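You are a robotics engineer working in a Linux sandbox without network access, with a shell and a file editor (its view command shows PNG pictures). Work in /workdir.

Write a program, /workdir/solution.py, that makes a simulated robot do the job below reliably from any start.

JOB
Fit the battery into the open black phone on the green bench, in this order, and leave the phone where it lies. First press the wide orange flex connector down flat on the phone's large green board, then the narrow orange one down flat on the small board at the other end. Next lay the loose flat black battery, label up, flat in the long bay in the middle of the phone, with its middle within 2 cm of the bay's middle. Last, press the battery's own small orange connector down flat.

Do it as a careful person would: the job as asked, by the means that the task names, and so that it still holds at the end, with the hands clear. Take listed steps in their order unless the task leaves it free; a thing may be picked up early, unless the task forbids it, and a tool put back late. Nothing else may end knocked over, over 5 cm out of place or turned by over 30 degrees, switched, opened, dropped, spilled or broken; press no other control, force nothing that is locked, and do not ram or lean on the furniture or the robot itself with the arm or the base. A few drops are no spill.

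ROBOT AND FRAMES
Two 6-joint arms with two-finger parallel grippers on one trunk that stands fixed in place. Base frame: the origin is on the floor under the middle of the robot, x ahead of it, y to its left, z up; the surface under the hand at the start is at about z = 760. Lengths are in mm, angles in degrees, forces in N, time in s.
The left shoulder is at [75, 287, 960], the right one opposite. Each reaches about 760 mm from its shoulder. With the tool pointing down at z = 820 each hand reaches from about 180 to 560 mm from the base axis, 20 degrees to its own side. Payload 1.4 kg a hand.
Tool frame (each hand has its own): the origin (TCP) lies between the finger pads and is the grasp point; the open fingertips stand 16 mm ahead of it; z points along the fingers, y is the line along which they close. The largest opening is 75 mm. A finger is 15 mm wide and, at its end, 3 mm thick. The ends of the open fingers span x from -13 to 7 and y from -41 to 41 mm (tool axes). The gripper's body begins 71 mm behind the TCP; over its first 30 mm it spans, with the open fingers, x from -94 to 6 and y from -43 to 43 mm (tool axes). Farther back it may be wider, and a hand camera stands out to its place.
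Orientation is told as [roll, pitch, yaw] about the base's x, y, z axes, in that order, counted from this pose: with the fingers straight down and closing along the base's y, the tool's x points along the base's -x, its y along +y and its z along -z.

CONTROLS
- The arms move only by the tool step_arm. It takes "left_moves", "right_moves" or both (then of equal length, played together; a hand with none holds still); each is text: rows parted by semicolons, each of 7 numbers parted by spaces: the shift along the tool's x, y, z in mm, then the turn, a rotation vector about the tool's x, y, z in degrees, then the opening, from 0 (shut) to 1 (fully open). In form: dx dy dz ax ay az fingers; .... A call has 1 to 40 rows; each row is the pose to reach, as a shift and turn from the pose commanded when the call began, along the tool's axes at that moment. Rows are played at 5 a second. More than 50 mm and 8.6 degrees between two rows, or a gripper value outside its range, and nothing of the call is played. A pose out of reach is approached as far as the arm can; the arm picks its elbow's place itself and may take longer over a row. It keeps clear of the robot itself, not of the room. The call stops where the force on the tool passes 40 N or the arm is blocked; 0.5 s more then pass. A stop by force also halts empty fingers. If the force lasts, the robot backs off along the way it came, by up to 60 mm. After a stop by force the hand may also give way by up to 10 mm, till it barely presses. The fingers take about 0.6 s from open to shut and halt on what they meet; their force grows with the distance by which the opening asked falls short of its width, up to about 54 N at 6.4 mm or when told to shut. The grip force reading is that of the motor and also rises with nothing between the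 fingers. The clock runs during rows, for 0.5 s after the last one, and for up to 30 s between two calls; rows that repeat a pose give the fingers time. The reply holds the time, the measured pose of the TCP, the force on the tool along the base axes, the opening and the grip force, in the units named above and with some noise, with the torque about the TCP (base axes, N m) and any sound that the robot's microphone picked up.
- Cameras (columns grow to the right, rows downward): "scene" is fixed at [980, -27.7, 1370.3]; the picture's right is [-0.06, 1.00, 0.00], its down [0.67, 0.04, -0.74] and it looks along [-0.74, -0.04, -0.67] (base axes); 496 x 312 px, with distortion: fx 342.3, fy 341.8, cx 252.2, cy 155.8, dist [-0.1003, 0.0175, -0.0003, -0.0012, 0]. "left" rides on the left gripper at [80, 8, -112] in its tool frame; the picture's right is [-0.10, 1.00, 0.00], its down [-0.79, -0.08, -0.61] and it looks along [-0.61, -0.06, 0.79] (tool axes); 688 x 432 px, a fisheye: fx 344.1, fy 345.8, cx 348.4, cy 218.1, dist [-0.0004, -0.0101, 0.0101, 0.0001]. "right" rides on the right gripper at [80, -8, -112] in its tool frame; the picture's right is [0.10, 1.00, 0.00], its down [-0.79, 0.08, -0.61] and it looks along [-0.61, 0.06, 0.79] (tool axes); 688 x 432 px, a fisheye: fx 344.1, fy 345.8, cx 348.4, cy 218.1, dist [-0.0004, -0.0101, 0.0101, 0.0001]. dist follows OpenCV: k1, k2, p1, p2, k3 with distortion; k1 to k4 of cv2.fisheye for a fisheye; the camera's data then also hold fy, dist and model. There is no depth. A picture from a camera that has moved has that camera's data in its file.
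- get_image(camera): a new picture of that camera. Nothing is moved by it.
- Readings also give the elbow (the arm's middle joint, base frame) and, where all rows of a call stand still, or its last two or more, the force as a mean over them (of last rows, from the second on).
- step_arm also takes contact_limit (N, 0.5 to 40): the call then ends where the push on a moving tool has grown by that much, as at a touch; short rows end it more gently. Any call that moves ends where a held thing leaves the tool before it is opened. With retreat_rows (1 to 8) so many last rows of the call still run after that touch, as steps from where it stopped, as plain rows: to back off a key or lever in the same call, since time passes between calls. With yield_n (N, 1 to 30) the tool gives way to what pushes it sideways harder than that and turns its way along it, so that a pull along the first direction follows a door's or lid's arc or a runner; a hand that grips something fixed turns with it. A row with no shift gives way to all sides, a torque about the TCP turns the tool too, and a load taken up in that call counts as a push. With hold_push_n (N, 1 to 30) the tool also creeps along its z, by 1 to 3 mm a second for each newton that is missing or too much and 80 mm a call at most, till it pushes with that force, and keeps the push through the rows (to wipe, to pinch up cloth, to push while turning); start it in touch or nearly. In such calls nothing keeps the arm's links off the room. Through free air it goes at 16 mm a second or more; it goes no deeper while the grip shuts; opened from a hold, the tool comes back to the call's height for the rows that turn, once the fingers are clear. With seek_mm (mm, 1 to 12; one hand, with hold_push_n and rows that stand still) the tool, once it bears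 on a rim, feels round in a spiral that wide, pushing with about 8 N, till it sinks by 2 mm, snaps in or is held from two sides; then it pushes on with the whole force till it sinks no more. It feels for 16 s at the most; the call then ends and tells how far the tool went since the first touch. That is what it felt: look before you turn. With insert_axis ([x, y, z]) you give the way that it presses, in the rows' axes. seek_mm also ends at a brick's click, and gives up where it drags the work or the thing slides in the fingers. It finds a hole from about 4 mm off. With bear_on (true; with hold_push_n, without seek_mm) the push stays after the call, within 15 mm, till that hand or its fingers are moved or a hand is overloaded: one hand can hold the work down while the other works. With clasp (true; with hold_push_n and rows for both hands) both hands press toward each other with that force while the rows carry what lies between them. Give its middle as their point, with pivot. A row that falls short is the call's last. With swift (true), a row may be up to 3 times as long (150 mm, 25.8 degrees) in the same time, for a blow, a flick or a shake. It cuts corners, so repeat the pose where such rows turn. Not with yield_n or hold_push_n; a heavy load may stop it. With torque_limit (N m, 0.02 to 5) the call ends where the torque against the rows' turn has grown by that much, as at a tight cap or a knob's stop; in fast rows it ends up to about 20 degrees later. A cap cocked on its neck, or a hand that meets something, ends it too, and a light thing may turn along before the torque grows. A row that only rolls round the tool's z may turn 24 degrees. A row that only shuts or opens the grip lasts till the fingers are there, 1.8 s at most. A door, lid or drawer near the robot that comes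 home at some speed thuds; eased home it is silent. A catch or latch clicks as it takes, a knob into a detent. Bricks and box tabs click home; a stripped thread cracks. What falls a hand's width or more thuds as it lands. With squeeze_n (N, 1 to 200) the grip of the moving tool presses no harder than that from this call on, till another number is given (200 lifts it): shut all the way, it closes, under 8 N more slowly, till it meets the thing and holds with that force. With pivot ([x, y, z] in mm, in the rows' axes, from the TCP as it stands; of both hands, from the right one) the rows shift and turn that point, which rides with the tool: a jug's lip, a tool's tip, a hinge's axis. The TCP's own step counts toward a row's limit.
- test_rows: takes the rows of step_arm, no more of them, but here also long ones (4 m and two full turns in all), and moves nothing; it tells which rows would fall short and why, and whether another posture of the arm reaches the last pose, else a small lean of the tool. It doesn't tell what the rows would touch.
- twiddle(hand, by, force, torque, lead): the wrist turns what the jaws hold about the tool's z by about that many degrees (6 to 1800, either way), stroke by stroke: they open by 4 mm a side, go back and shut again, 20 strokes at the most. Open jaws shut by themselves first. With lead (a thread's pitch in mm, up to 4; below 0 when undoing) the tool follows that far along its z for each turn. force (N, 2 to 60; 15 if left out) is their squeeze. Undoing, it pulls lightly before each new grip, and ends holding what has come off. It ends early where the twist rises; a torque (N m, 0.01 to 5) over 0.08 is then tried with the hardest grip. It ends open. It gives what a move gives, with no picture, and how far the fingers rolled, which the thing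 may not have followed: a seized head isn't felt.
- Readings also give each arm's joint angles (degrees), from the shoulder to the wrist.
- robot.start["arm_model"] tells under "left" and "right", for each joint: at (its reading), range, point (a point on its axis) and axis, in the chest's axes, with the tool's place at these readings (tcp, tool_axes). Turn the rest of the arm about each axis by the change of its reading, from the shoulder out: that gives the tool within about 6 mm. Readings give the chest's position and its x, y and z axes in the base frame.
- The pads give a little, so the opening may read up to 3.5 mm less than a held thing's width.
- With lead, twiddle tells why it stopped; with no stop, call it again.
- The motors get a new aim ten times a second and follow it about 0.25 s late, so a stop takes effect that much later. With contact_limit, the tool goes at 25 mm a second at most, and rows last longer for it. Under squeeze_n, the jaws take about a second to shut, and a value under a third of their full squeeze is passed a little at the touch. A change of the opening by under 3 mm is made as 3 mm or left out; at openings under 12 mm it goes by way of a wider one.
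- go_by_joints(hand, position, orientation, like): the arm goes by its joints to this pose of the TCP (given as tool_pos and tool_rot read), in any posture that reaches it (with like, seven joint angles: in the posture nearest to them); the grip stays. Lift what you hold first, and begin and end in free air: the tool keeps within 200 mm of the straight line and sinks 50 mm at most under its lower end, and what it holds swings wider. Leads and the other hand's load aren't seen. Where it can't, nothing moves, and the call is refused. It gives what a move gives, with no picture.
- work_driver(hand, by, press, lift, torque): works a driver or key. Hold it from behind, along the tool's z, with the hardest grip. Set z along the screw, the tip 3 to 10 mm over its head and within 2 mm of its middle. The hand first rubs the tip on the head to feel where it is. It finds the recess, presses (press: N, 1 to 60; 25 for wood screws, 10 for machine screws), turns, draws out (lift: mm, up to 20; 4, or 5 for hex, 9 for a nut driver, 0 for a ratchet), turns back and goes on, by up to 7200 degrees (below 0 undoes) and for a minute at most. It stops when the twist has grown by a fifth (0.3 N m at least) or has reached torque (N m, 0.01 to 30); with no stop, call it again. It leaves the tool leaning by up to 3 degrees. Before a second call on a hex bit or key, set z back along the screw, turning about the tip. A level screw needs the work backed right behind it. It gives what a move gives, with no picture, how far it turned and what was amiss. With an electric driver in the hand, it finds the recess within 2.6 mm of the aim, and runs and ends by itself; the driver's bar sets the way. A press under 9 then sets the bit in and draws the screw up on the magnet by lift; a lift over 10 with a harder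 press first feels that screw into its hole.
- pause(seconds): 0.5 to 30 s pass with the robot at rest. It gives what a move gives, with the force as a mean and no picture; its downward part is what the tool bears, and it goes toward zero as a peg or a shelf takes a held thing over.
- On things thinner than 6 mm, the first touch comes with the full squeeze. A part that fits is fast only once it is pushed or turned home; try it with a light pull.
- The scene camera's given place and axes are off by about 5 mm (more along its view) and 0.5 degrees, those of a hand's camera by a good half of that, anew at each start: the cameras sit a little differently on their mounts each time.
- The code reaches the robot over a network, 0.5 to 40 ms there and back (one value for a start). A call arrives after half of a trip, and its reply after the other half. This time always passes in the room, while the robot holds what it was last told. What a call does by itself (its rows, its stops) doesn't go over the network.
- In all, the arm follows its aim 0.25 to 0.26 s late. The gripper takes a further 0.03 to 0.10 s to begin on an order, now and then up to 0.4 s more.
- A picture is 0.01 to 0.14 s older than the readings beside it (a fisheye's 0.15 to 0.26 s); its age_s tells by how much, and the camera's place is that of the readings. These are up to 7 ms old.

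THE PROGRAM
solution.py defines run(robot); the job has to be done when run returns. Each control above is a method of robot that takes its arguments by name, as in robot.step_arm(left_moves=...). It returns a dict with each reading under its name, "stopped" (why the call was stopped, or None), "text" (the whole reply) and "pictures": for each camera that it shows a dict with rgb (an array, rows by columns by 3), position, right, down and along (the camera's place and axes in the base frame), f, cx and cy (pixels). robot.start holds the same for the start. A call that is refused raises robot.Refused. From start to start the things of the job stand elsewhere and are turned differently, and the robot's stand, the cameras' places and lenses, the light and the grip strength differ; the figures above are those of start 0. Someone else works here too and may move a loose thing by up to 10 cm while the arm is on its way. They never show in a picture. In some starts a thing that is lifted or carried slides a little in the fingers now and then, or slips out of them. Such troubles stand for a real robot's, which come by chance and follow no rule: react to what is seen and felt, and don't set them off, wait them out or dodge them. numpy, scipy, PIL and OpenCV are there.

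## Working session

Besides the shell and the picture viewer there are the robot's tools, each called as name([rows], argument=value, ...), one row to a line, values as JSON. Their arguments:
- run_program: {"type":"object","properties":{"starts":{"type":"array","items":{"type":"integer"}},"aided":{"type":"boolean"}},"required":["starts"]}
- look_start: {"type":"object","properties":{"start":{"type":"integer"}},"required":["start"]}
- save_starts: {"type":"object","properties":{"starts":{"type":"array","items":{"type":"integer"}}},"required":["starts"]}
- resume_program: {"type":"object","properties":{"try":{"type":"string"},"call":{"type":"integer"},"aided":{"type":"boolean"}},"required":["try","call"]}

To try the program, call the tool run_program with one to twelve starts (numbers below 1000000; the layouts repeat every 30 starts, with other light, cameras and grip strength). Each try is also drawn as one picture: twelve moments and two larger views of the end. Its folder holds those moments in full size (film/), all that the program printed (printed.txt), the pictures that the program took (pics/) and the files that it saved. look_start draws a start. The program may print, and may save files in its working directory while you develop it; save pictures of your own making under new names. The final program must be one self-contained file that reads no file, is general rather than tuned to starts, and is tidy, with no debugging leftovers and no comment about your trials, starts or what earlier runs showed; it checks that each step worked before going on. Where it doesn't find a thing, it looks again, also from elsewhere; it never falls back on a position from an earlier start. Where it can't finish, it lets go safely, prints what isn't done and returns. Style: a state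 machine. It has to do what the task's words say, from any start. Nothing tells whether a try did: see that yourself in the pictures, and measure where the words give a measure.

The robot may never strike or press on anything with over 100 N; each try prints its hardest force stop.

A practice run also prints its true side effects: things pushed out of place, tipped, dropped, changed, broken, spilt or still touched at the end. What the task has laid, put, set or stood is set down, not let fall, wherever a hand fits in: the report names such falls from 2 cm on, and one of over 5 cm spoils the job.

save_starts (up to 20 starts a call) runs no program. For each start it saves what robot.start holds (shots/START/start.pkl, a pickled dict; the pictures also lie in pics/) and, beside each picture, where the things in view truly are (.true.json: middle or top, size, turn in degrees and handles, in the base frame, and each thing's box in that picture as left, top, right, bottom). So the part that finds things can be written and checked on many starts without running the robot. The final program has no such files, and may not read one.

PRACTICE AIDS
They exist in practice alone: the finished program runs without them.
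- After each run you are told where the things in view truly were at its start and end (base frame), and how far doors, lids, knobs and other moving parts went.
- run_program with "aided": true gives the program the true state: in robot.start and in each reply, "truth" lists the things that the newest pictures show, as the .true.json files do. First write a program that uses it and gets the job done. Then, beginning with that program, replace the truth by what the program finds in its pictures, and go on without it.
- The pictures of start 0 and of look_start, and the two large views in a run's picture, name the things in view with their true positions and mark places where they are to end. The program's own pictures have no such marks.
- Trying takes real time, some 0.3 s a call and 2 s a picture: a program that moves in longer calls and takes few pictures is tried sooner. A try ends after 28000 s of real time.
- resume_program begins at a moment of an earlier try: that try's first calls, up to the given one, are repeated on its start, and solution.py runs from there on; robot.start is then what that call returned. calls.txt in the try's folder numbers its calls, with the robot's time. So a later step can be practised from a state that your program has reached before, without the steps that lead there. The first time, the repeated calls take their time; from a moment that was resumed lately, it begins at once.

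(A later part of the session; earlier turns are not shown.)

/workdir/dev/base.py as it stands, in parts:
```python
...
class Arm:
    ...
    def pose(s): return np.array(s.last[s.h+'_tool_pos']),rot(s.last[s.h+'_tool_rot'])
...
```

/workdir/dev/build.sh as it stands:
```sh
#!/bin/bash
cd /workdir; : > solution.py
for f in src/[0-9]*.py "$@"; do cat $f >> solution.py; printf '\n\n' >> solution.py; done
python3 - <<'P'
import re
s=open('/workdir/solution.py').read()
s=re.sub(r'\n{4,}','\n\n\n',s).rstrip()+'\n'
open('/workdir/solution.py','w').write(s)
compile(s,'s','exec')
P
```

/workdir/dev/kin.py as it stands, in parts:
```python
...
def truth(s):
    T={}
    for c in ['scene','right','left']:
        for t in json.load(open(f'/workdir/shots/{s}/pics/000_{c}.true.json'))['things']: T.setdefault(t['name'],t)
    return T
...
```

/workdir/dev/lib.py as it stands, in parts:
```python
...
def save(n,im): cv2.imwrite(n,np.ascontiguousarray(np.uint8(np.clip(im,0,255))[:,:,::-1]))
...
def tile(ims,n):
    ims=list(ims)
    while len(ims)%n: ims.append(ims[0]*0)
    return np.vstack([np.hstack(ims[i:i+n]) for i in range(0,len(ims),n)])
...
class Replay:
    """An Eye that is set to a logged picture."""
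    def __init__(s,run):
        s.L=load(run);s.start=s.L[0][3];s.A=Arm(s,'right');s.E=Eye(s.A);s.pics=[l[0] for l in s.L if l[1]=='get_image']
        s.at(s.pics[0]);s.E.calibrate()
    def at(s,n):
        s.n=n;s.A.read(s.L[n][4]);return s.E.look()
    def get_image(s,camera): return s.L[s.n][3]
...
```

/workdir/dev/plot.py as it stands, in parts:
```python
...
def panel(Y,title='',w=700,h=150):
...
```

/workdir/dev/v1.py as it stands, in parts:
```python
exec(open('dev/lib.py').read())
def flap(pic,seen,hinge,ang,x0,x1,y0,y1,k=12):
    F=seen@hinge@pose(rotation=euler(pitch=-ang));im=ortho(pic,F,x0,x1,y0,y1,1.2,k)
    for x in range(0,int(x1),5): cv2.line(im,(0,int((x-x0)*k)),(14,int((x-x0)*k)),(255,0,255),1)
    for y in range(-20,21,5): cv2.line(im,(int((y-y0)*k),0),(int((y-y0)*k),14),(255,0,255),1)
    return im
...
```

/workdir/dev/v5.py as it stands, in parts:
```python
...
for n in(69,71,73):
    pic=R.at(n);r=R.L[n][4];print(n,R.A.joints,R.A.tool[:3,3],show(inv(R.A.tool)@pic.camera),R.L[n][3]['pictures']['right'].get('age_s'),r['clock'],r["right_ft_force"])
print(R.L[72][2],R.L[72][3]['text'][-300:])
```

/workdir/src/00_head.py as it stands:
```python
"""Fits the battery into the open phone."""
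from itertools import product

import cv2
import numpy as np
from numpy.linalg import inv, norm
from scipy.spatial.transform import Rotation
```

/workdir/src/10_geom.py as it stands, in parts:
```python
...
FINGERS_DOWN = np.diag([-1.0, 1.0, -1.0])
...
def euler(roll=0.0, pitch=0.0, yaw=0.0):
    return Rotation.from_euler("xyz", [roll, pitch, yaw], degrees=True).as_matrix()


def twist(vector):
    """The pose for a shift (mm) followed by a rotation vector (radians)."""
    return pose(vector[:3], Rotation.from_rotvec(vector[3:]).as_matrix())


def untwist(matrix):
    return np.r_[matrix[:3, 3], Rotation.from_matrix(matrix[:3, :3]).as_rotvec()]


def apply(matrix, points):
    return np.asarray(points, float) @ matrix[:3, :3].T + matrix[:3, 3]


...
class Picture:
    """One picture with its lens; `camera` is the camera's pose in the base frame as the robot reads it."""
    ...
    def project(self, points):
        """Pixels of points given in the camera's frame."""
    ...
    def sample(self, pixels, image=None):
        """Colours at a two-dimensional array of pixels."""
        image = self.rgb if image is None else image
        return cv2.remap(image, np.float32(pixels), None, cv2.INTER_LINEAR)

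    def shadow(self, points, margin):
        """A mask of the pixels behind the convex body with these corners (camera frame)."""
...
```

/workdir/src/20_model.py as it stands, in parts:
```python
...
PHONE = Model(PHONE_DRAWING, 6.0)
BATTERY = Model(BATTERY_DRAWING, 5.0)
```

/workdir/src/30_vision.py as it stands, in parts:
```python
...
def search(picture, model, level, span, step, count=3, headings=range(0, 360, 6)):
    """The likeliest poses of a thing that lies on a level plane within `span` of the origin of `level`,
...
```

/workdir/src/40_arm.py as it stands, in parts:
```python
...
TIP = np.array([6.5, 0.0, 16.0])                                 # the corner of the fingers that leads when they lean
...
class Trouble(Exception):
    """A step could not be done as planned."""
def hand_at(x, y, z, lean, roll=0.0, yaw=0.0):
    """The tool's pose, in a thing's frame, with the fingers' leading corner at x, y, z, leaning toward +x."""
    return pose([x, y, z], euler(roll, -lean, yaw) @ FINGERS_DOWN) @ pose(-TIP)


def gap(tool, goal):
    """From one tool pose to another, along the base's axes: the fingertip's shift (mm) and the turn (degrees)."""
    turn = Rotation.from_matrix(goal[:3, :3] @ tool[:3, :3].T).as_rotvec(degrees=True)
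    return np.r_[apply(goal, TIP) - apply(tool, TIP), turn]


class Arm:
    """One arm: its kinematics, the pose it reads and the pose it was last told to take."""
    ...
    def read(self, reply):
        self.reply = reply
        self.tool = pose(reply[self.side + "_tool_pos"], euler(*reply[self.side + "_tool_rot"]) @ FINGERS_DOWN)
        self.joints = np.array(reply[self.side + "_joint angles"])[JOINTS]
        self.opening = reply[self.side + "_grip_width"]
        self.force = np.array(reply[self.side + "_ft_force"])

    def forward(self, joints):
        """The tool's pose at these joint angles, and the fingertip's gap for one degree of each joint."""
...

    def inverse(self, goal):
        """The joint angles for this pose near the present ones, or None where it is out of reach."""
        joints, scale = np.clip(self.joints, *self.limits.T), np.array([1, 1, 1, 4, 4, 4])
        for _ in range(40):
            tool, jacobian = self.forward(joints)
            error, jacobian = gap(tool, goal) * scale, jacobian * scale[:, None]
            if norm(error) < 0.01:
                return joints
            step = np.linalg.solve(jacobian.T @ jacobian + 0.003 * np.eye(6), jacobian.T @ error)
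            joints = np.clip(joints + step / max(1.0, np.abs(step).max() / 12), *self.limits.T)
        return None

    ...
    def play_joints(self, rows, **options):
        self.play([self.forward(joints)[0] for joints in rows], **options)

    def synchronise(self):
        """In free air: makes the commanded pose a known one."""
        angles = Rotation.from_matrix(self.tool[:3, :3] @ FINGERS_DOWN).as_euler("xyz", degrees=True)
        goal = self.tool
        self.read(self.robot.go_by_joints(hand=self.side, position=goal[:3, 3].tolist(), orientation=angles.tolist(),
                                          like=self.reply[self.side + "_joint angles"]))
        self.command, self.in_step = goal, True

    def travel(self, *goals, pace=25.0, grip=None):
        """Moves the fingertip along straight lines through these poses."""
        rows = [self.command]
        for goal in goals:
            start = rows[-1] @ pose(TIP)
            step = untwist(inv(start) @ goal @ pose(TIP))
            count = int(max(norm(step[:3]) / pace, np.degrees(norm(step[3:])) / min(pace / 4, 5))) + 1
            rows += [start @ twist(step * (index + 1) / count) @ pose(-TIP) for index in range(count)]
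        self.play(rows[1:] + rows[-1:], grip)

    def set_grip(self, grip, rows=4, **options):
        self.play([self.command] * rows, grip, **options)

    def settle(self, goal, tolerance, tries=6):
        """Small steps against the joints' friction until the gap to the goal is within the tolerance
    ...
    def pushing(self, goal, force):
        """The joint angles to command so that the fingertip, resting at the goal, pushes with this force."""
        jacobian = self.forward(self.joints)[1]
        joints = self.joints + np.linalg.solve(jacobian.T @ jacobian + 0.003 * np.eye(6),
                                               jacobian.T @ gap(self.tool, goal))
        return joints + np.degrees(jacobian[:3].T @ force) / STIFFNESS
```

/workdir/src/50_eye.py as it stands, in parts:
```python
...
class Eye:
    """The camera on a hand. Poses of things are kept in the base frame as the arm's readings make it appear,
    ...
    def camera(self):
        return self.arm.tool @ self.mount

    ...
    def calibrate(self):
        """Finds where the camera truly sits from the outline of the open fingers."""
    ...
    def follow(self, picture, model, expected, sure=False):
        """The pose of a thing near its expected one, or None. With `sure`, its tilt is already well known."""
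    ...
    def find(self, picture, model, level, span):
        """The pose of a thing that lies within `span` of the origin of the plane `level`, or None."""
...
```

View /workdir/dev/a.png

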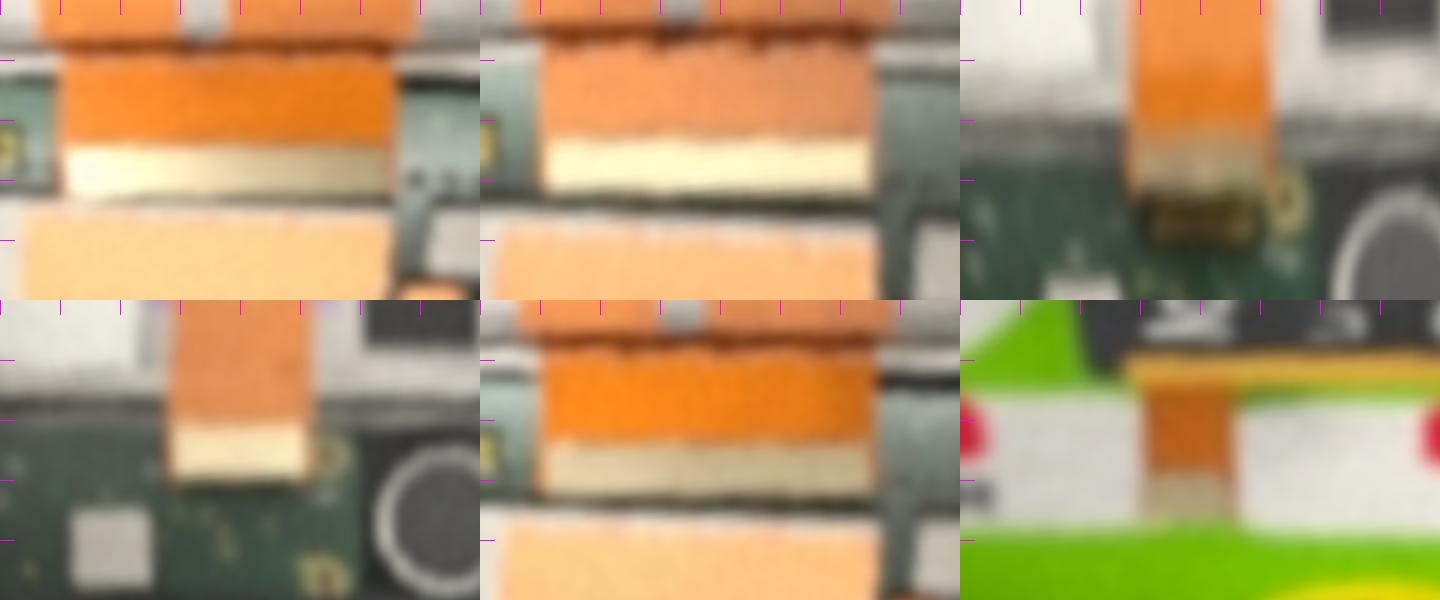

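```bash
cd /workdir; python3 - <<'E'
s=open('src/40_arm.py').read()
a=s.index('    def inverse(');b=s.index('        for _ in range(40):')
s=s[:a]+'''    def inverse(self, goal, near=None):
        """The joint angles for this pose, or None where it is out of reach."""
        joints = np.clip(self.joints if near is None else near, *self.limits.T)
        scale = np.array([1, 1, 1, 4, 4, 4])
'''+s[b:]
a=s.index('    def travel(');b=s.index('    def set_grip(')
s=s[:a]+'''    def reaches(self, goal, margin=12.0):
        outward = goal[:3, 3] - apply(self.chest, self.pivots[1])
        return self.inverse(pose(outward * margin / norm(outward)) @ goal) is not None

    def travel(self, *goals, pace=25.0, grip=None):
        """Moves the fingertip along straight lines through these poses, no joint faster than 20 degrees a second."""
        joints = self.inverse(self.command)
        rows, start = [self.joints if joints is None else joints], self.command @ pose(TIP)
        for goal in goals:
            if self.inverse(goal) is None:
                raise Trouble("a pose is out of reach")
            step = untwist(inv(start) @ goal @ pose(TIP))
            count = int(max(norm(step[:3]) / pace, np.degrees(norm(step[3:])) / min(pace / 4, 5))) + 1
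            for index in range(count):
                joints = self.inverse(start @ twist(step * (index + 1) / count) @ pose(-TIP), rows[-1])
                if joints is not None:
                    change = joints - rows[-1]
                    length = norm(self.forward(joints)[1][:3] @ change)
                    rows += list(np.linspace(rows[-1], joints, int(max(np.abs(change).max() / 4, length / 35)) + 2))[1:]
            start = goal @ pose(TIP)
        self.play_joints(rows[1:] + rows[-1:] * 2, grip=grip)

'''+s[b:]
open('src/40_arm.py','w').write(s)
s=open('src/20_model.py').read()
s+='''
BATTERY_BODY = [(x, y, z) for x in (-43, 44) for y in (-32, 32) for z in (0, 5)]
IN_BAY = pose([-14.5, 0, 5])


class Flap:
    """A hinged connector on its owner: its hinge's frame, where its pale head lies along it, its half width."""

    def __init__(self, name, owner, hinge, head, half_width):
        self.name, self.owner, self.hinge, self.head, self.half_width = name, owner, hinge, head, half_width

    def point(self, along, angle, across=0.0):
        """Points on its upper face, in its owner's frame, when it stands up by this angle."""
        along, across = np.broadcast_arrays(along, across)
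        face = self.hinge @ pose(rotation=euler(pitch=-angle))
        return apply(face, np.stack([along, across, np.full(along.shape, 1.2)], -1))

    def angle(self, picture, seen):
        """The angle by which it stands up, or None where its head does not show."""
        across = np.linspace(-1, 1, 9)[None] * (self.half_width - 1.5)
        along = np.add.outer(self.head, [-0.6, 0.6]).reshape(4, 1)
        angles, scores = np.arange(-14.0, 75.0), []
        for angle in angles:
            pixels = picture.project(apply(seen, self.point(along, angle, across)))
            foil, head_start, head_end, beyond = np.sqrt(picture.sample(pixels).mean(1))
            hidden = picture.sample(pixels, picture.free).min() < 250
            paler = (head_start[2] - head_start[0] - foil[2] + foil[0]) * (foil[0] > 1.15 * foil[2])
            scores.append(0.0 if hidden else paler + 0.3 * min(norm(head_end - beyond), 2 * max(paler, 0.0)))
        return angles[np.argmax(scores)] if max(scores) > 0.7 else None


WIDE = Flap("wide flex connector", PHONE, pose([30.7, -1.2, 7.0]), (6.7, 11.2), 13.8)
NARROW = Flap("narrow flex connector", PHONE, pose([-59.7, -10.0, 7.0], euler(yaw=180)), (5.4, 10.1), 5.9)
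TAB = Flap("battery connector", BATTERY, pose([43.0, -22.6, 2.3]), (9.4, 13.3), 4.0)
'''
open('src/20_model.py','w').write(s)
s=open('src/00_head.py').read().replace("from itertools","from collections import Counter\nfrom itertools")
open('src/00_head.py','w').write(s)
E
cat > src/60_job.py <<'E'
# ---------------------------------------------------------------- the job

BENCH_HEIGHT = 760.0
SAFE_HEIGHT = 985.0
FLAT = 6.5  # degrees: a connector that stands up less is down


class Job:
    """The state machine: each state is a method that returns the next one."""
    VISITS = 6

    def __init__(self, robot):
        self.robot = robot
        self.arm = Arm(robot, "right")
        self.eye = Eye(self.arm)
        self.where = {PHONE: None, BATTERY: None}
        self.bench = None  # the phone's pose at first sight: the hot air station stands on its -y side
        self.held = None   # the battery's pose in the tool frame while it is held
        self.picture = None
        self.to_do = ["press the wide flex connector", "press the narrow flex connector", "lay the battery in the bay",
                      "press the battery connector"]

    def run(self):
        state, visits = self.make_room, Counter()
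        while state:
            visits[state.__name__] += 1
            if visits[state.__name__] > self.VISITS and state != self.recover:
                print(f"Giving up in state {state.__name__}.")
                break
            try:
                state = state()
            except (Trouble, self.robot.Refused) as trouble:
                print(f"{state.__name__}: {trouble}")
                state = None if state == self.recover else self.recover
        self.withdraw()
        print("Not done: " + "; ".join(self.to_do) + "." if self.to_do else "The battery is fitted.")

    # ------------------------------------------------------------ states

    def make_room(self):
        other = Arm(self.robot, "left")
        other.travel(pose([250, 300, 1000], FINGERS_DOWN))
        self.rise_to(SAFE_HEIGHT, grip=1.0)
        self.arm.synchronise()
        return self.find_phone

    def find_phone(self):
        scene = Picture(self.robot.get_image(camera="scene")["pictures"]["scene"])
        level = pose([450, -50, BENCH_HEIGHT])
        guess = scene.camera @ search(scene, PHONE, inv(scene.camera) @ level, 300, 3.0, 1)[0][1]
        self.bench = guess
        self.arm.travel(guess @ hand_at(-100, -140, 200, 5), guess @ hand_at(-100, -140, 70, 5))
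        if not self.eye.calibrate():
            raise Trouble("the fingers do not show")
        self.arm.travel(guess @ hand_at(-50, 0, 90, 10))
        self.where[PHONE] = self.bench = self.eye.find(self.eye.look(), PHONE, guess, 60)
        return self.next_step()

    def next_step(self):
        return [None, self.find_battery, self.find_battery, self.press_narrow, self.press_wide][len(self.to_do)]

    def press_wide(self):
        return self.press_flex(WIDE, 7.5, 20, 31)

    def press_narrow(self):
        return self.press_flex(NARROW, 7.5, 15, 11)

    def press_flex(self, flex, along, lean, force):
        x, y, z = flex.point(along, 0)
        lean = self.lean_for(self.where[PHONE], x, y, lean)
        self.visit(PHONE, hand_at(x, y, z + 35, lean), grip=0.0)
        if not self.is_flat(flex):
            self.arm.travel(self.where[PHONE] @ hand_at(x, y, z + 18, lean))
            self.approach(PHONE, hand_at(x, y, z + 10, lean), (0.8, 2, 1.5))
            self.push(self.where[PHONE] @ hand_at(x, y, z - 1, lean), force)
            self.visit(PHONE, hand_at(x, y, z + 35, lean))
        if self.is_flat(flex):
            self.to_do.pop(0)
        return self.next_step()

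    def find_battery(self):
        self.arm.travel(self.bench @ hand_at(90, 10, 90, 25), grip=1.0)
        self.where[BATTERY] = self.eye.find(self.eye.look(), BATTERY, self.bench @ pose([160, 0, 0]), 140)
        if self.where[BATTERY] is None:
            raise Trouble("the battery does not show")
        return self.grasp_battery

    def grasp_battery(self):
        lean = self.lean_for(self.where[BATTERY], -4, 0, 20)
        self.visit(BATTERY, hand_at(-4, 0, 45, lean), grip=1.0)
        self.arm.travel(self.where[BATTERY] @ hand_at(-4, 0, 22, lean))
        self.approach(BATTERY, hand_at(-4, 0, 12, lean), (1, 2, 1))
        self.approach(BATTERY, hand_at(-4, 0, 1, lean), (1.2, 0.8, 1), 2)
        self.arm.set_grip(0.0, 8, squeeze_n=30)
        self.see(BATTERY)
        self.held = inv(self.arm.tool) @ self.where[BATTERY]
        self.arm.travel(pose([0, 0, 30]) @ self.arm.command, pace=10)
        self.see_held()
        return self.lay_battery

    def lay_battery(self):
        def goal(height):
            return self.where[PHONE] @ pose([0, 0, height]) @ IN_BAY @ inv(self.held)

        self.arm.travel(goal(25), pace=15)
        self.see_both()
        for height in (13, 9, 9, 5, 3):
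            self.arm.settle(goal(height), (0.7, 1.5, 0.8), 4 if height > 6 else 2)
            self.see_both(True)
        self.arm.set_grip(0.93)
        self.held = None
        self.arm.travel(pose([0, 0, 35]) @ self.arm.command, pace=10)
        self.see(BATTERY)
        self.to_do.pop(0)
        return self.press_tab

    def press_tab(self):
        x, y, z = TAB.point(10, 0)
        lean = self.lean_for(self.where[BATTERY], x, y, 20)
        self.visit(BATTERY, hand_at(x, y, z + 40, lean), grip=0.0)
        if not self.is_flat(TAB):
            self.arm.travel(self.where[BATTERY] @ hand_at(x - 5, y, z + 26, lean))
            self.approach(BATTERY, hand_at(x - 5, y, z + 16, lean), (0.7, 2, 1.5))
            for back, up in ((4, 10), (2, 5)):
                self.approach(BATTERY, hand_at(x - back, y, z + up, lean), (0.8, 1.5, 1.5), 1)
            self.push(self.where[BATTERY] @ hand_at(x, y, z - 1, lean), 8)
            self.visit(BATTERY, hand_at(x, y, z + 40, lean))
        if self.is_flat(TAB):
            self.to_do.pop(0)
            return None
        return self.press_tab

    def recover(self):
        return None

    def withdraw(self):
        self.arm.travel(pose([0, 0, 40]) @ self.arm.command)

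    # ------------------------------------------------------------ what the states share

    def rise_to(self, height, grip=None):
        self.arm.travel(pose([0, 0, max(height - self.arm.command[2, 3], 0)]) @ self.arm.command, grip=grip)

    def lean_for(self, frame, x, y, least):
        """The least lean with which the hand reaches this point of a thing, and the air above it."""
        for lean in range(least, 56, 2):
            if all(self.arm.reaches(frame @ hand_at(x, y, z, lean)) for z in (0, 45)):
                return lean
        raise Trouble("the place is out of reach")

    def see(self, thing, sure=False):
        """Takes a picture and brings the pose of the thing up to date."""
        self.picture = self.eye.look()
        self.update(thing, sure)

    def update(self, thing, sure):
        found = self.eye.follow(self.picture, thing, self.where[thing], sure)
        if found is None:
            found = self.eye.find(self.picture, thing, self.where[thing], 50)
        if found is None:
            raise Trouble("the thing is not where it was")
        self.where[thing] = found

    def see_held(self):
        self.where[BATTERY] = self.arm.tool @ self.held
        self.see(BATTERY, True)
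        self.held = inv(self.arm.tool) @ self.where[BATTERY]

    def see_both(self, sure=False):
        self.see_held()
        self.picture.free &= ~self.picture.shadow(apply(inv(self.eye.camera()) @ self.where[BATTERY], BATTERY_BODY), 2)
        self.update(PHONE, sure)

    def visit(self, thing, place, grip=None):
        self.arm.travel(self.where[thing] @ place, grip=grip)
        self.see(thing)

    def approach(self, thing, place, tolerance, looks=4):
        """Steps and looks in turn until the hand is at this place on the thing."""
        for look in range(looks):
            self.arm.settle(self.where[thing] @ place, tolerance, 4)
            self.see(thing, look > 0)
            if norm(gap(self.arm.tool, self.where[thing] @ place) / np.repeat(tolerance, [2, 1, 3])) < 1.5:
                return

    def is_flat(self, flap):
        angle = flap.angle(self.picture, inv(self.eye.camera()) @ self.where[flap.owner])
        return angle is not None and angle < FLAT

    def push(self, goal, force):
        """Presses straight down at the goal, step by step up to this force or until something snaps home."""
        self.arm.settle(goal, (1, 1.5, 1.5), 2)
        for now in np.linspace(2, force, int(force / 3.5) + 1):
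            self.arm.play_joints([self.arm.pushing(goal, [0, 0, -now])] * 3)
            if "snap" in str(self.arm.reply.get("heard")):
                break
        self.arm.play_joints([self.arm.pushing(goal, [0, 0, -now * share]) for share in (0.75, 0.5, 0.25, 0.1, 0)])


def run(robot):
    Job(robot).run()
E
cat > dev/log.py <<'E'
import pickle
np.set_printoptions(suppress=True,precision=1,linewidth=200)
def show(T):
    v=untwist(T); return ' '.join('%.1f'%x for x in np.r_[v[:3],np.degrees(v[3:])])
_out=open('trace.txt','w')
def note(*a): print(*a,file=_out,flush=True)
class Log:
    def __init__(s,robot):
        s.r=robot;s.start=robot.start;s.Refused=robot.Refused;s.n=0;s.truth={};s.f=open('log.pkl','wb');s.keep('start',{},robot.start)
    def keep(s,name,k,r):
        for t in r.get('truth') or []: s.truth[t['name']]=t
        r=dict(r);r['pictures']={c:{a:b for a,b in p.items() if a!='rgb'} for c,p in (r.get('pictures') or {}).items()}
        pickle.dump((s.n,name,k,r),s.f);s.f.flush()
        if r.get('heard'): note('   [%d] heard %s'%(s.n,r['heard']))
        if r.get('stopped'): note('   [%d] STOPPED %s'%(s.n,r['stopped']))
        if 'out of reach' in r.get('text',''): note('   [%d] OUT OF REACH'%s.n)
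    def __getattr__(s,name):
        def f(**k):
            r=getattr(s.r,name)(**k);s.n+=1;s.keep(name,k,r);return r
        return f
    def tr(s):
        t=s.truth;g=lambda k:(t[k].get('now') if 'now' in t[k] else '%d,%d,%d y%d t%d'%(*t[k]['centre'],t[k].get('yaw'),t[k].get('tilt'))) if k in t else '-'
        return ' | '.join(str(g(k)) for k in['wide flex connector','narrow flex connector','battery connector','open black phone','phone battery']) if t else ''
def _wrap(cls,name,after=None,before=None):
    f=getattr(cls,name)
    def g(s,*a,**k):
        if before: before(s,*a)
        r=f(s,*a,**k)
        if after: after(s,r,*a)
        return r
    g.__name__=name;setattr(cls,name,g)
_J=[]
def _upd(s,r,thing,*a):
    t=apply(inv(s.where[thing])@s.arm.tool,TIP);rel=inv(s.where[thing])@s.arm.tool@FINGERS_DOWN
    x=''
    if s.held is not None and thing is PHONE: x='bay: '+show(inv(IN_BAY)@inv(s.where[PHONE])@s.where[BATTERY])
    note('  %d %s tip %s lean %s sh %.2f n %d %s'%(s.robot.n,'P' if thing is PHONE else 'B',t,Rotation.from_matrix(rel[:3,:3]).as_euler('xyz',degrees=True),s.eye.fit.share,s.eye.fit.count,x))
_wrap(Job,'update',_upd)
_wrap(Flap,'angle',lambda s,r,*a:note('  angle',s.name,r,_J[0].robot.tr()))
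_wrap(Eye,'calibrate',lambda s,r:note('  calibrate',r,s.mount[:3,3]))
_wrap(Eye,'find',lambda s,r,p,m,*a:note('  %d find'%s.arm.robot.n,'P' if m is PHONE else 'B',None if r is None else show(r)+' sh %.2f n %d'%(s.fit.share,s.fit.count)))
for _n in [n for n in vars(Job) if n.split('_')[0] in('make','find','press','grasp','lay','check','nudge','drag','recover','withdraw','inspect','calibrate') and n!='press_flex']:
    _wrap(Job,_n,before=lambda s,*a,n=_n:note('%d == %s'%(s.robot.n,n),s.robot.tr(),'open %.1f'%s.arm.opening))
def run(robot):
    j=Job(Log(robot));_J.append(j);j.run();note('end',j.robot.n,j.robot.tr(),j.to_do)
E
dev/build.sh dev/log.py
```

```text
(no output)
```

run_program(starts=[7], aided=true)

```text
start 7: the program crashed; ended at 18 s after 10 calls; force stops 0; side effects: none; picture: runs/013_start7/film.png
truly, at the start (base frame, mm): wide flex connector middle [465.0, -1.0, 770.0], turned to 24.1 degrees (shut 0.0, open 100.0); narrow flex connector middle [397.0, -78.0, 770.0], turned to 22.0 degrees (shut 0.0, open 100.0); phone battery middle [531.0, 91.0, 762.0], turned -135.0 degrees; open black phone middle [437.0, -25.0, 766.0], turned -136.0 degrees; antenna lead middle [251.0, -122.0, 761.0]; USB plug middle [446.0, 293.0, 745.0], turned -47.0 degrees; charging board middle [382.0, -70.0, 767.0], turned -136.0 degrees; main board middle [478.0, 14.0, 768.0], turned -138.0 degrees; packed screen guard middle [440.0, -23.0, 761.0], turned -136.0 degrees; phone charger middle [478.0, 323.0, 745.0], turned -47.0 degrees; front camera module middle [402.0, -118.0, 762.0], turned -135.0 degrees; insulating tape roll middle [341.0, -226.0, 768.0], turned -135.0 degrees; screw tray middle [268.0, -274.0, 769.0], turned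 -135.0 degrees; charger socket switch middle [450.0, 372.0, 739.0], turned to 11.0 degrees (shut -11.0, open 11.0); station power switch middle [591.0, -26.0, 859.0], turned to -11.0 degrees (shut -11.0, open 11.0); pry stick middle [344.0, -261.0, 762.0], turned -29.0 degrees
truly, at the end (base frame, mm): wide flex connector middle [465.0, -1.0, 770.0], turned to 24.1 degrees (shut 0.0, open 100.0); narrow flex connector middle [397.0, -78.0, 770.0], turned to 22.0 degrees (shut 0.0, open 100.0); phone battery middle [531.0, 91.0, 762.0], turned -135.0 degrees; open black phone middle [437.0, -25.0, 766.0], turned -136.0 degrees; main board middle [478.0, 14.0, 768.0], turned -138.0 degrees; packed screen guard middle [440.0, -23.0, 761.0], turned -136.0 degrees; charging board middle [382.0, -70.0, 767.0], turned -136.0 degrees; air dial middle [584.0, -21.0, 800.0], turned to 135.0 degrees (shut 0.0, open 270.0); station power switch middle [591.0, -26.0, 859.0], turned to -11.0 degrees (shut -11.0, open 11.0); front camera module middle [402.0, -118.0, 762.0], turned -135.0 degrees; heat dial middle [619.0, 14.0, 800.0], turned to 135.0 degrees (shut 0.0, open 270.0); antenna lead middle [251.0, -122.0, 761.0]; insulating tape roll middle [341.0, -226.0, 768.0], turned -135.0 degrees; hot air station middle [723.0, -70.0, 844.0], turned -135.0 degrees; back cover middle [590.0, -251.0, 761.0], turned -132.0 degrees; pry stick middle [344.0, -261.0, 762.0], turned -29.0 degrees
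truly, parts that move: wide flex connector turns from 0 (shut) to 100 (open) degrees: 24.1 at the start, 24.1 to 24.1 on the way, 24.1 at the end; narrow flex connector turns from 0 (shut) to 100 (open) degrees: 22 at the start, 22 to 22 on the way, 22 at the end; charger socket switch turns from -11 (shut) to 11 (open) degrees: 11 at the start, 11 to 11 on the way, 11 at the end; station power switch turns from -11 (shut) to 11 (open) degrees: -11 at the start, -11 to -11 on the way, -11 at the end; spare socket switch turns from -11 (shut) to 11 (open) degrees: -11 at the start, -11 to -11 on the way, -11 at the end; tweezer arm turns from 0 (shut) to 4 (open) degrees: -0 at the start, -0 to -0 on the way, -0 at the end; air dial turns from 0 (shut) to 270 (open) degrees: 135 at the start, 135 to 135 on the way, 135 at the end; heat dial turns from 0 (shut) to 270 (open) degrees: 135 at the start, 135 to 135 on the way, 135 at the end
Traceback (most recent call last):
  File "solution.py", line 838, in run
    j=Job(Log(robot));_J.append(j);j.run();note('end',j.robot.n,j.robot.tr(),j.to_do)
                                   ~~~~~^^
  File "solution.py", line 621, in run
    state = state()
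  File "solution.py", line 821, in g
    r=f(s,*a,**k)
  File "solution.py", line 653, in press_wide
    return self.press_flex(WIDE, 7.5, 20, 31)
           ~~~~~~~~~~~~~~~^^^^^^^^^^^^^^^^^^^
  File "solution.py", line 661, in press_flex
    self.visit(PHONE, hand_at(x, y, z + 35, lean), grip=0.0)
    ~~~~~~~~~~^^^^^^^^^^^^^^^^^^^^^^^^^^^^^^^^^^^^^^^^^^^^^^
  File "solution.py", line 766, in visit
    self.see(thing)
    ~~~~~~~~^^^^^^^
  File "solution.py", line 744, in see
    self.update(thing, sure)
    ~~~~~~~~~~~^^^^^^^^^^^^^
  File "solution.py", line 822, in g
    if after: after(s,r,*a)
              ~~~~~^^^^^^^^
  File "solution.py", line 827, in _upd
    t=apply(inv(s.where[thing])@s.arm.tool,TIP);rel=inv(s.where[thing])@s.arm.tool@FINGERS_DOWN
                                                    ~~~~~~~~~~~~~~~~~~~~~~~~~~~~~~^~~~~~~~~~~~~
ValueError: matmul: Input operand 1 has a mismatch in its core dimension 0, with gufunc signature (n?,k),(k,m?)->(n?,m?) (size 3 is different from 4)
```

```bash
cd /workdir; cat $(ls -d runs/* | tail -1)/trace.txt
```

```text
0 == make_room 24.1 | 22.0 | - | 437,-25,766 y-136 t0 | 531,91,762 y-135 t0 open 75.0
3 == find_phone 24.1 | 22.0 | - | 437,-25,766 y-136 t0 | 531,91,762 y-135 t0 open 75.0
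  calibrate True [  75.7   -7.3 -104.9]
  8 find P 436.5 -32.9 756.5 -1.5 2.4 45.7 sh 0.87 n 558
8 == press_wide 24.1 | 22.0 | - | 437,-25,766 y-136 t0 | 531,91,762 y-135 t0 open 75.0
```

```bash
cd /workdir; sed -i 's/@s.arm.tool@FINGERS_DOWN$/@s.arm.tool@pose(rotation=FINGERS_DOWN)/' dev/log.py; dev/build.sh dev/log.py; python3 -m pyflakes solution.py 2>&1 | head -3
```

```text
python3.13: No module named pyflakes
```

run_program(starts=[7], aided=true)

```text
start 7: the program ran to its end; ended at 167 s after 140 calls; force stops 0; side effects: none; picture: runs/014_start7/film.png
truly, at the start (base frame, mm): wide flex connector middle [465.0, -1.0, 770.0], turned to 24.1 degrees (shut 0.0, open 100.0); narrow flex connector middle [397.0, -78.0, 770.0], turned to 22.0 degrees (shut 0.0, open 100.0); phone battery middle [531.0, 91.0, 762.0], turned -135.0 degrees; open black phone middle [437.0, -25.0, 766.0], turned -136.0 degrees; antenna lead middle [251.0, -122.0, 761.0]; USB plug middle [446.0, 293.0, 745.0], turned -47.0 degrees; charging board middle [382.0, -70.0, 767.0], turned -136.0 degrees; main board middle [478.0, 14.0, 768.0], turned -138.0 degrees; packed screen guard middle [440.0, -23.0, 761.0], turned -136.0 degrees; phone charger middle [478.0, 323.0, 745.0], turned -47.0 degrees; front camera module middle [402.0, -118.0, 762.0], turned -135.0 degrees; insulating tape roll middle [341.0, -226.0, 768.0], turned -135.0 degrees; screw tray middle [268.0, -274.0, 769.0], turned -135.0 degrees; charger socket switch middle [450.0, 372.0, 739.0], turned to 11.0 degrees (shut -11.0, open 11.0); station power switch middle [591.0, -26.0, 859.0], turned to -11.0 degrees (shut -11.0, open 11.0); pry stick middle [344.0, -261.0,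 762.0], turned -29.0 degrees
truly, at the end (base frame, mm): wide flex connector middle [475.0, 8.0, 769.0], turned to 11.4 degrees (shut 0.0, open 100.0); narrow flex connector middle [407.0, -69.0, 770.0], turned to 21.5 degrees (shut 0.0, open 100.0); phone battery middle [531.0, 91.0, 762.0], turned -135.0 degrees; open black phone middle [448.0, -16.0, 766.0], turned -136.0 degrees; main board middle [488.0, 23.0, 768.0], turned -139.0 degrees; packed screen guard middle [444.0, -19.0, 761.0], turned -136.0 degrees; station power switch middle [591.0, -26.0, 859.0], turned to -11.0 degrees (shut -11.0, open 11.0); air dial middle [584.0, -21.0, 800.0], turned to 135.0 degrees (shut 0.0, open 270.0); charging board middle [392.0, -61.0, 767.0], turned -136.0 degrees; heat dial middle [619.0, 14.0, 800.0], turned to 135.0 degrees (shut 0.0, open 270.0); front camera module middle [402.0, -118.0, 762.0], turned -135.0 degrees; hot air station middle [723.0, -70.0, 844.0], turned -135.0 degrees; antenna lead middle [251.0, -122.0, 761.0]; insulating tape roll middle [341.0, -226.0, 768.0], turned -135.0 degrees; back cover middle [590.0, -251.0, 761.0], turned -132.0 degrees; USB plug middle [446.0, 293.0, 745.0], turned -47.0 degrees
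truly, parts that move: wide flex connector turns from 0 (shut) to 100 (open) degrees: 24.1 at the start, 1.4 to 24.1 on the way, 11.4 at the end; narrow flex connector turns from 0 (shut) to 100 (open) degrees: 22 at the start, 21.5 to 22 on the way, 21.5 at the end; charger socket switch turns from -11 (shut) to 11 (open) degrees: 11 at the start, 11 to 11 on the way, 11 at the end; station power switch turns from -11 (shut) to 11 (open) degrees: -11 at the start, -11 to -11 on the way, -11 at the end; spare socket switch turns from -11 (shut) to 11 (open) degrees: -11 at the start, -11 to -11 on the way, -11 at the end; tweezer arm turns from 0 (shut) to 4 (open) degrees: -0 at the start, -0 to -0 on the way, -0 at the end; air dial turns from 0 (shut) to 270 (open) degrees: 135 at the start, 135 to 135 on the way, 135 at the end; heat dial turns from 0 (shut) to 270 (open) degrees: 135 at the start, 135 to 135 on the way, 135 at the end
Giving up in state press_wide.
Not done: press the wide flex connector; press the narrow flex connector; lay the battery in the bay; press the battery connector.
```

```bash
cd /workdir; cat $(ls -d runs/* | tail -1)/trace.txt
```

```text
0 == make_room 24.1 | 22.0 | - | 437,-25,766 y-136 t0 | 531,91,762 y-135 t0 open 75.0
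3 == find_phone 24.1 | 22.0 | - | 437,-25,766 y-136 t0 | 531,91,762 y-135 t0 open 75.0
  calibrate True [  75.7   -7.3 -104.9]
  8 find P 436.5 -32.9 756.6 -1.2 2.4 45.7 sh 0.86 n 549
8 == press_wide 24.1 | 22.0 | 55.0 | 437,-25,766 y-136 t0 | 531,91,762 y-135 t0 open 75.0
  10 P tip [31.9 -2.4 43.6] lean [  0.3 -19.6  -0.6] sh 0.87 n 372 
  angle wide flex connector 23.0 24.1 | 22.0 | 55.0 | 437,-25,766 y-136 t0 | 531,91,762 y-135 t0
  15 P tip [37.9 -1.1 16.7] lean [  0.8 -19.8  -0.4] sh 0.87 n 356 
  29 P tip [32.  -0.1 31.7] lean [  0.6 -18.9  -0.3] sh 0.88 n 371 
  angle wide flex connector 49.0 11.6 | 21.9 | 55.0 | 439,-24,766 y-136 t0 | 531,91,762 y-135 t0
29 == press_wide 11.6 | 21.9 | 55.0 | 439,-24,766 y-136 t0 | 531,91,762 y-135 t0 open 0.0
  31 P tip [34.9 -0.3 35.5] lean [  0.5 -19.3  -0.3] sh 0.87 n 370 
  angle wide flex connector 46.0 11.6 | 21.9 | 55.0 | 439,-24,766 y-136 t0 | 531,91,762 y-135 t0
  37 P tip [37.3 -1.1 18.7] lean [  0.2 -19.9   0.2] sh 0.87 n 360 
  51 P tip [31.6 -0.3 31.3] lean [  0.4 -18.9  -0.1] sh 0.87 n 370 
  angle wide flex connector 49.0 11.5 | 21.8 | 55.0 | 441,-23,766 y-136 t0 | 531,91,762 y-135 t0
51 == press_wide 11.5 | 21.8 | 55.0 | 441,-23,766 y-136 t0 | 531,91,762 y-135 t0 open 0.0
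  53 P tip [34.9 -0.8 36. ] lean [  0.5 -19.4  -0.1] sh 0.86 n 365 
  angle wide flex connector 45.0 11.5 | 21.8 | 55.0 | 441,-23,766 y-136 t0 | 531,91,762 y-135 t0
  59 P tip [37.4 -1.7 18.9] lean [  0.2 -19.8  -0.1] sh 0.87 n 358 
  73 P tip [31.7 -0.7 34. ] lean [  0.5 -18.8  -0.2] sh 0.87 n 366 
  angle wide flex connector 46.0 11.4 | 21.8 | 55.0 | 443,-21,766 y-136 t0 | 531,91,762 y-135 t0
73 == press_wide 11.4 | 21.8 | 55.0 | 443,-21,766 y-136 t0 | 531,91,762 y-135 t0 open 0.0
  75 P tip [35.2 -1.  38. ] lean [  0.5 -19.3  -0.2] sh 0.87 n 369 
  angle wide flex connector 61.0 11.4 | 21.8 | 55.0 | 443,-21,766 y-136 t0 | 531,91,762 y-135 t0
  80 P tip [38.1 -0.7 17. ] lean [  0.4 -20.   -0.2] sh 0.87 n 359 
  94 P tip [32.2 -0.5 33.2] lean [  0.6 -19.1  -0.2] sh 0.86 n 365 
  angle wide flex connector 48.0 11.3 | 21.7 | 55.0 | 444,-20,766 y-136 t0 | 531,91,762 y-135 t0
94 == press_wide 11.3 | 21.7 | 55.0 | 444,-20,766 y-136 t0 | 531,91,762 y-135 t0 open 0.0
  96 P tip [35.2 -0.8 38.6] lean [  0.5 -19.4  -0.2] sh 0.87 n 369 
  angle wide flex connector 61.0 11.3 | 21.7 | 55.0 | 444,-20,766 y-136 t0 | 531,91,762 y-135 t0
  101 P tip [37.7 -1.  17.2] lean [  0.4 -20.   -0.1] sh 0.86 n 354 
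  115 P tip [31.2 -0.3 31.8] lean [  0.5 -18.6  -0.2] sh 0.86 n 364 
  angle wide flex connector 48.0 11.4 | 21.6 | 55.0 | 446,-18,766 y-136 t0 | 531,91,762 y-135 t0
115 == press_wide 11.4 | 21.6 | 55.0 | 446,-18,766 y-136 t0 | 531,91,762 y-135 t0 open 0.0
  117 P tip [34.7 -0.7 36.7] lean [  0.5 -19.1  -0.2] sh 0.85 n 361 
  angle wide flex connector 61.0 11.4 | 21.6 | 55.0 | 446,-18,766 y-136 t0 | 531,91,762 y-135 t0
  123 P tip [36.9 -1.  18. ] lean [  0.4 -20.2  -0.1] sh 0.87 n 361 
  125 P tip [38.1 -0.8 17.5] lean [  0.3 -20.5  -0. ] sh 0.86 n 355 
  139 P tip [32.9 -0.7 32.4] lean [  0.5 -19.2  -0.2] sh 0.86 n 361 
  angle wide flex connector 47.0 11.4 | 21.5 | 55.0 | 448,-16,766 y-136 t0 | 531,91,762 y-135 t0
139 == withdraw 11.4 | 21.5 | 55.0 | 448,-16,766 y-136 t0 | 531,91,762 y-135 t0 open 0.0
end 140 11.4 | 21.5 | 55.0 | 448,-16,766 y-136 t0 | 531,91,762 y-135 t0 ['press the wide flex connector', 'press the narrow flex connector', 'lay the battery in the bay', 'press the battery connector']
```

```bash
cd /workdir; cat > dev/v6.py <<'E'
exec(open('dev/lib.py').read())
sys.path.insert(0,'dev');from plot import panel
ims=[]
for run,items in[('011',[(8,WIDE),(49,WIDE),(51,NARROW),(80,NARROW)]),('014',[(29,WIDE),(75,WIDE)])]:
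    R=Replay(run);E=R.E;ph=pose([440,-30,755],euler(yaw=45))
    for n,F in items:
        pic=R.at(n);p=E.find(pic,PHONE,ph,40);seen=E.fit.seen
        across=np.linspace(-1,1,9)[None]*(F.half_width-1.5)
        prof=pic.sample(pic.project(apply(seen,F.point(np.arange(0,25,.1)[:,None],0,across)))).mean(1)
        ims.append(panel(prof[:,::-1],'%s %d'%(run,n),600,200)[:,:,::-1])
save('dev/a.png',tile(ims,2))
E
python3 dev/v6.py
```

```text
Traceback (most recent call last):
  File "/workdir/dev/v6.py", line 5, in <module>
    R=Replay(run);E=R.E;ph=pose([440,-30,755],euler(yaw=45))
  File "<string>", line 43, in __init__
  File "<string>", line 45, in at
  File "/workdir/src/50_eye.py", line 25, in look
    picture, tool = self.snap(), inv(self.mount)
                    ~~~~~~~~~^^
  File "/workdir/src/50_eye.py", line 21, in snap
    return Picture(self.arm.robot.get_image(camera=self.arm.side)["pictures"][self.arm.side])
                   ~~~~~~~~~~~~~~~~~~~~~~~~~~~~~~~~~~~~~~~~~~~~~~~~~~~~~~~~~~^^^^^^^^^^^^^^^
KeyError: 'right'
```

View /workdir/dev/a.png

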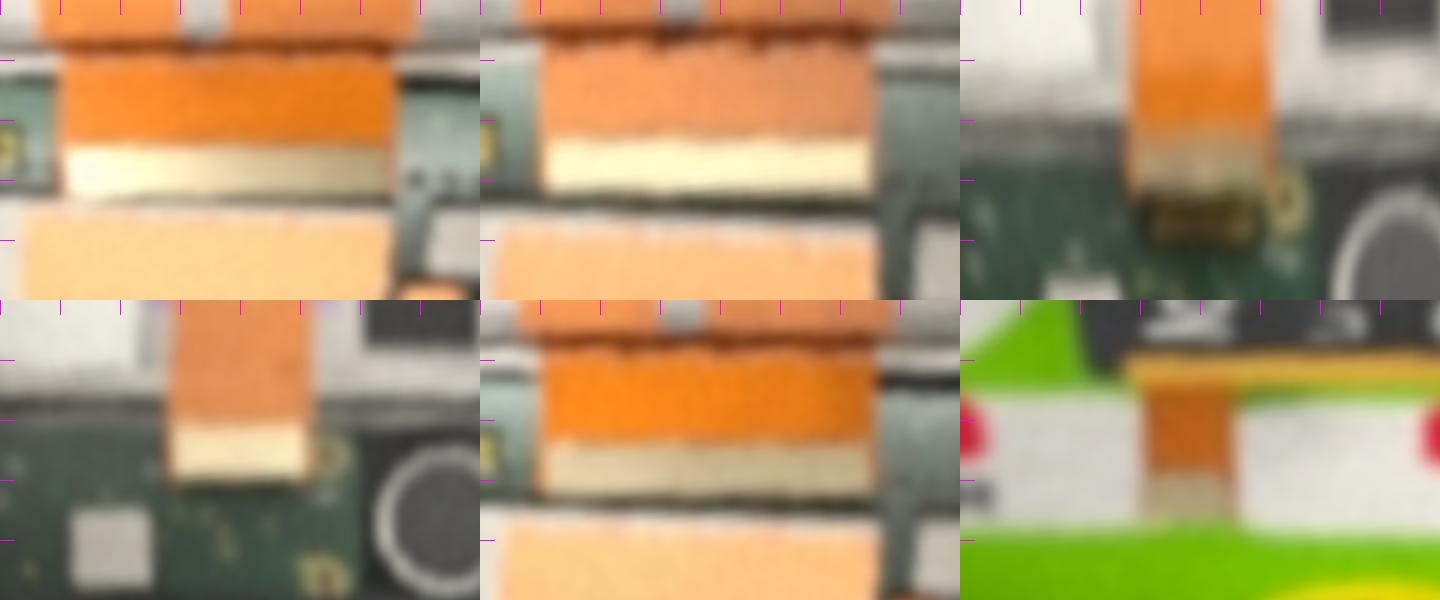

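```bash
cd /workdir; sed -i "s/s.pics=\[l\[0\] for l in s.L if l\[1\]=='get_image'\]/s.pics=[l[0] for l in s.L if l[1]=='get_image' and 'right' in l[3]['pictures']]/" dev/lib.py; rm dev/a.png; python3 dev/v6.py
```

```text
(no output)
```

View /workdir/dev/a.png

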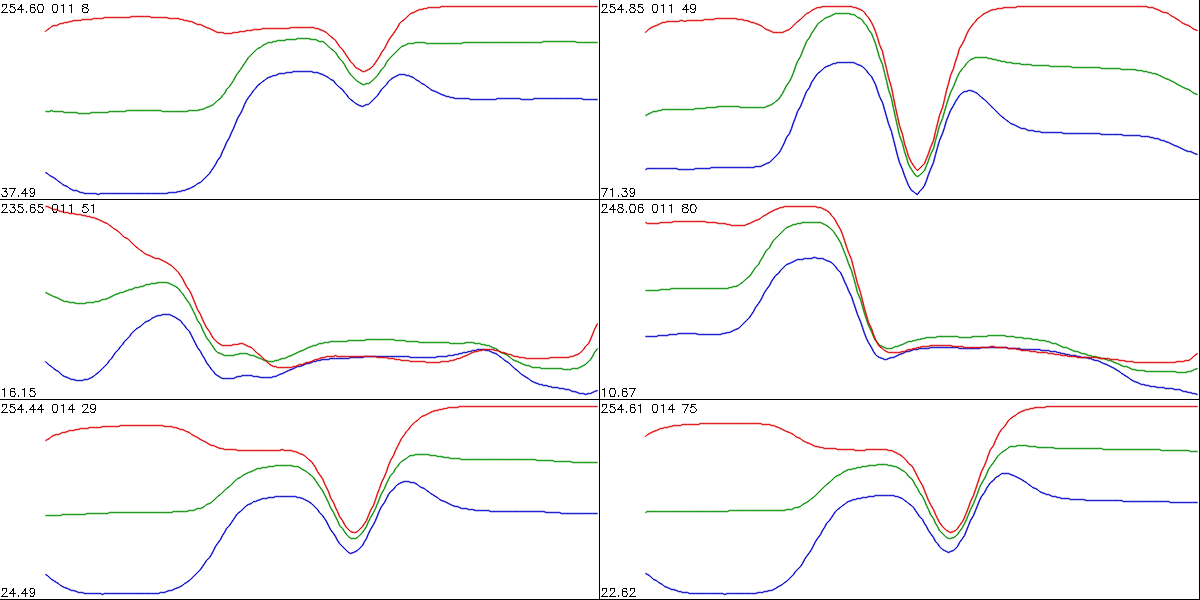

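```bash
cd /workdir; python3 - <<'E'
s=open('src/20_model.py').read()
s=s.replace("[-0.6, 0.6]","[-1.0, 1.0]").replace("np.arange(-14.0, 75.0)","np.arange(-14.0, 32.0)")
open('src/20_model.py','w').write(s)
s=open('src/60_job.py').read()
s=s.replace('''        return self.press_flex(WIDE, 7.5, 20, 31)
''','''        self.visit(PHONE, hand_at(54, 0, 45, 20), grip=0.0)
        self.arm.travel(self.where[PHONE] @ hand_at(54, 0, 27, 20))
        self.approach(PHONE, hand_at(54, 0, 17, 20), (0.8, 2, 1.5))
        self.push(self.where[PHONE] @ hand_at(54, 0, 8.5, 20), 31)
        self.arm.travel(self.where[PHONE] @ hand_at(54, 0, 35, 20))
        return self.press_flex(WIDE, 7.5, 20, 11)
''').replace("VISITS = 6","VISITS = 2")
open('src/60_job.py','w').write(s)
s=open('dev/log.py').read()
s=s.replace("heard %s'%(s.n,r['heard'])","heard %s'%(s.n,r['heard']),r.get('right_ft_force')")
open('dev/log.py','w').write(s)
E
dev/build.sh dev/log.py
```

```text
(no output)
```

run_program(starts=[7], aided=true)

```text
start 7: the program ran to its end; ended at 120 s after 92 calls; force stops 0; side effects: phone battery is still touched; picture: runs/015_start7/film.png
truly, at the start (base frame, mm): wide flex connector middle [465.0, -1.0, 770.0], turned to 24.1 degrees (shut 0.0, open 100.0); narrow flex connector middle [397.0, -78.0, 770.0], turned to 22.0 degrees (shut 0.0, open 100.0); phone battery middle [531.0, 91.0, 762.0], turned -135.0 degrees; open black phone middle [437.0, -25.0, 766.0], turned -136.0 degrees; antenna lead middle [251.0, -122.0, 761.0]; USB plug middle [446.0, 293.0, 745.0], turned -47.0 degrees; charging board middle [382.0, -70.0, 767.0], turned -136.0 degrees; main board middle [478.0, 14.0, 768.0], turned -138.0 degrees; packed screen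 guard middle [440.0, -23.0, 761.0], turned -136.0 degrees; phone charger middle [478.0, 323.0, 745.0], turned -47.0 degrees; front camera module middle [402.0, -118.0, 762.0], turned -135.0 degrees; insulating tape roll middle [341.0, -226.0, 768.0], turned -135.0 degrees; screw tray middle [268.0, -274.0, 769.0], turned -135.0 degrees; charger socket switch middle [450.0, 372.0, 739.0], turned to 11.0 degrees (shut -11.0, open 11.0); station power switch middle [591.0, -26.0, 859.0], turned to -11.0 degrees (shut -11.0, open 11.0); pry stick middle [344.0, -261.0, 762.0], turned -29.0 degrees
truly, at the end (base frame, mm): wide flex connector middle [466.0, 1.0, 768.0], turned to 1.3 degrees (shut 0.0, open 100.0); narrow flex connector middle [398.0, -77.0, 768.0], turned to 1.4 degrees (shut 0.0, open 100.0); phone battery middle [417.0, -38.0, 824.0], turned -136.0 degrees; open black phone middle [438.0, -24.0, 766.0], turned -136.0 degrees; battery connector middle [468.0, -21.0, 829.0], turned to 54.9 degrees (shut 0.0, open 100.0); charging board middle [383.0, -69.0, 767.0], turned -136.0 degrees; packed screen guard middle [440.0, -23.0, 761.0], turned -136.0 degrees; front camera module middle [402.0, -118.0, 762.0], turned -135.0 degrees; main board middle [479.0, 15.0, 767.0], turned -138.0 degrees; air dial middle [584.0, -21.0, 800.0], turned to 135.0 degrees (shut 0.0, open 270.0); station power switch middle [591.0, -26.0, 859.0], turned to -11.0 degrees (shut -11.0, open 11.0); antenna lead middle [251.0, -122.0, 761.0]; insulating tape roll middle [341.0, -226.0, 768.0], turned -135.0 degrees; heat dial middle [619.0, 14.0, 800.0], turned to 135.0 degrees (shut 0.0, open 270.0); pry stick middle [344.0, -261.0, 762.0], turned -29.0 degrees; screw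 tray middle [268.0, -274.0, 769.0], turned -135.0 degrees
truly, parts that move: wide flex connector turns from 0 (shut) to 100 (open) degrees: 24.1 at the start, 1.2 to 24.1 on the way, 1.3 at the end; narrow flex connector turns from 0 (shut) to 100 (open) degrees: 22 at the start, 0.3 to 22 on the way, 1.4 at the end; charger socket switch turns from -11 (shut) to 11 (open) degrees: 11 at the start, 11 to 11 on the way, 11 at the end; station power switch turns from -11 (shut) to 11 (open) degrees: -11 at the start, -11 to -11 on the way, -11 at the end; spare socket switch turns from -11 (shut) to 11 (open) degrees: -11 at the start, -11 to -11 on the way, -11 at the end; tweezer arm turns from 0 (shut) to 4 (open) degrees: -0 at the start, -0 to -0 on the way, -0 at the end; air dial turns from 0 (shut) to 270 (open) degrees: 135 at the start, 135 to 135 on the way, 135 at the end; heat dial turns from 0 (shut) to 270 (open) degrees: 135 at the start, 135 to 135 on the way, 135 at the end
lay_battery: the thing is not where it was
Not done: lay the battery in the bay; press the battery connector.
```

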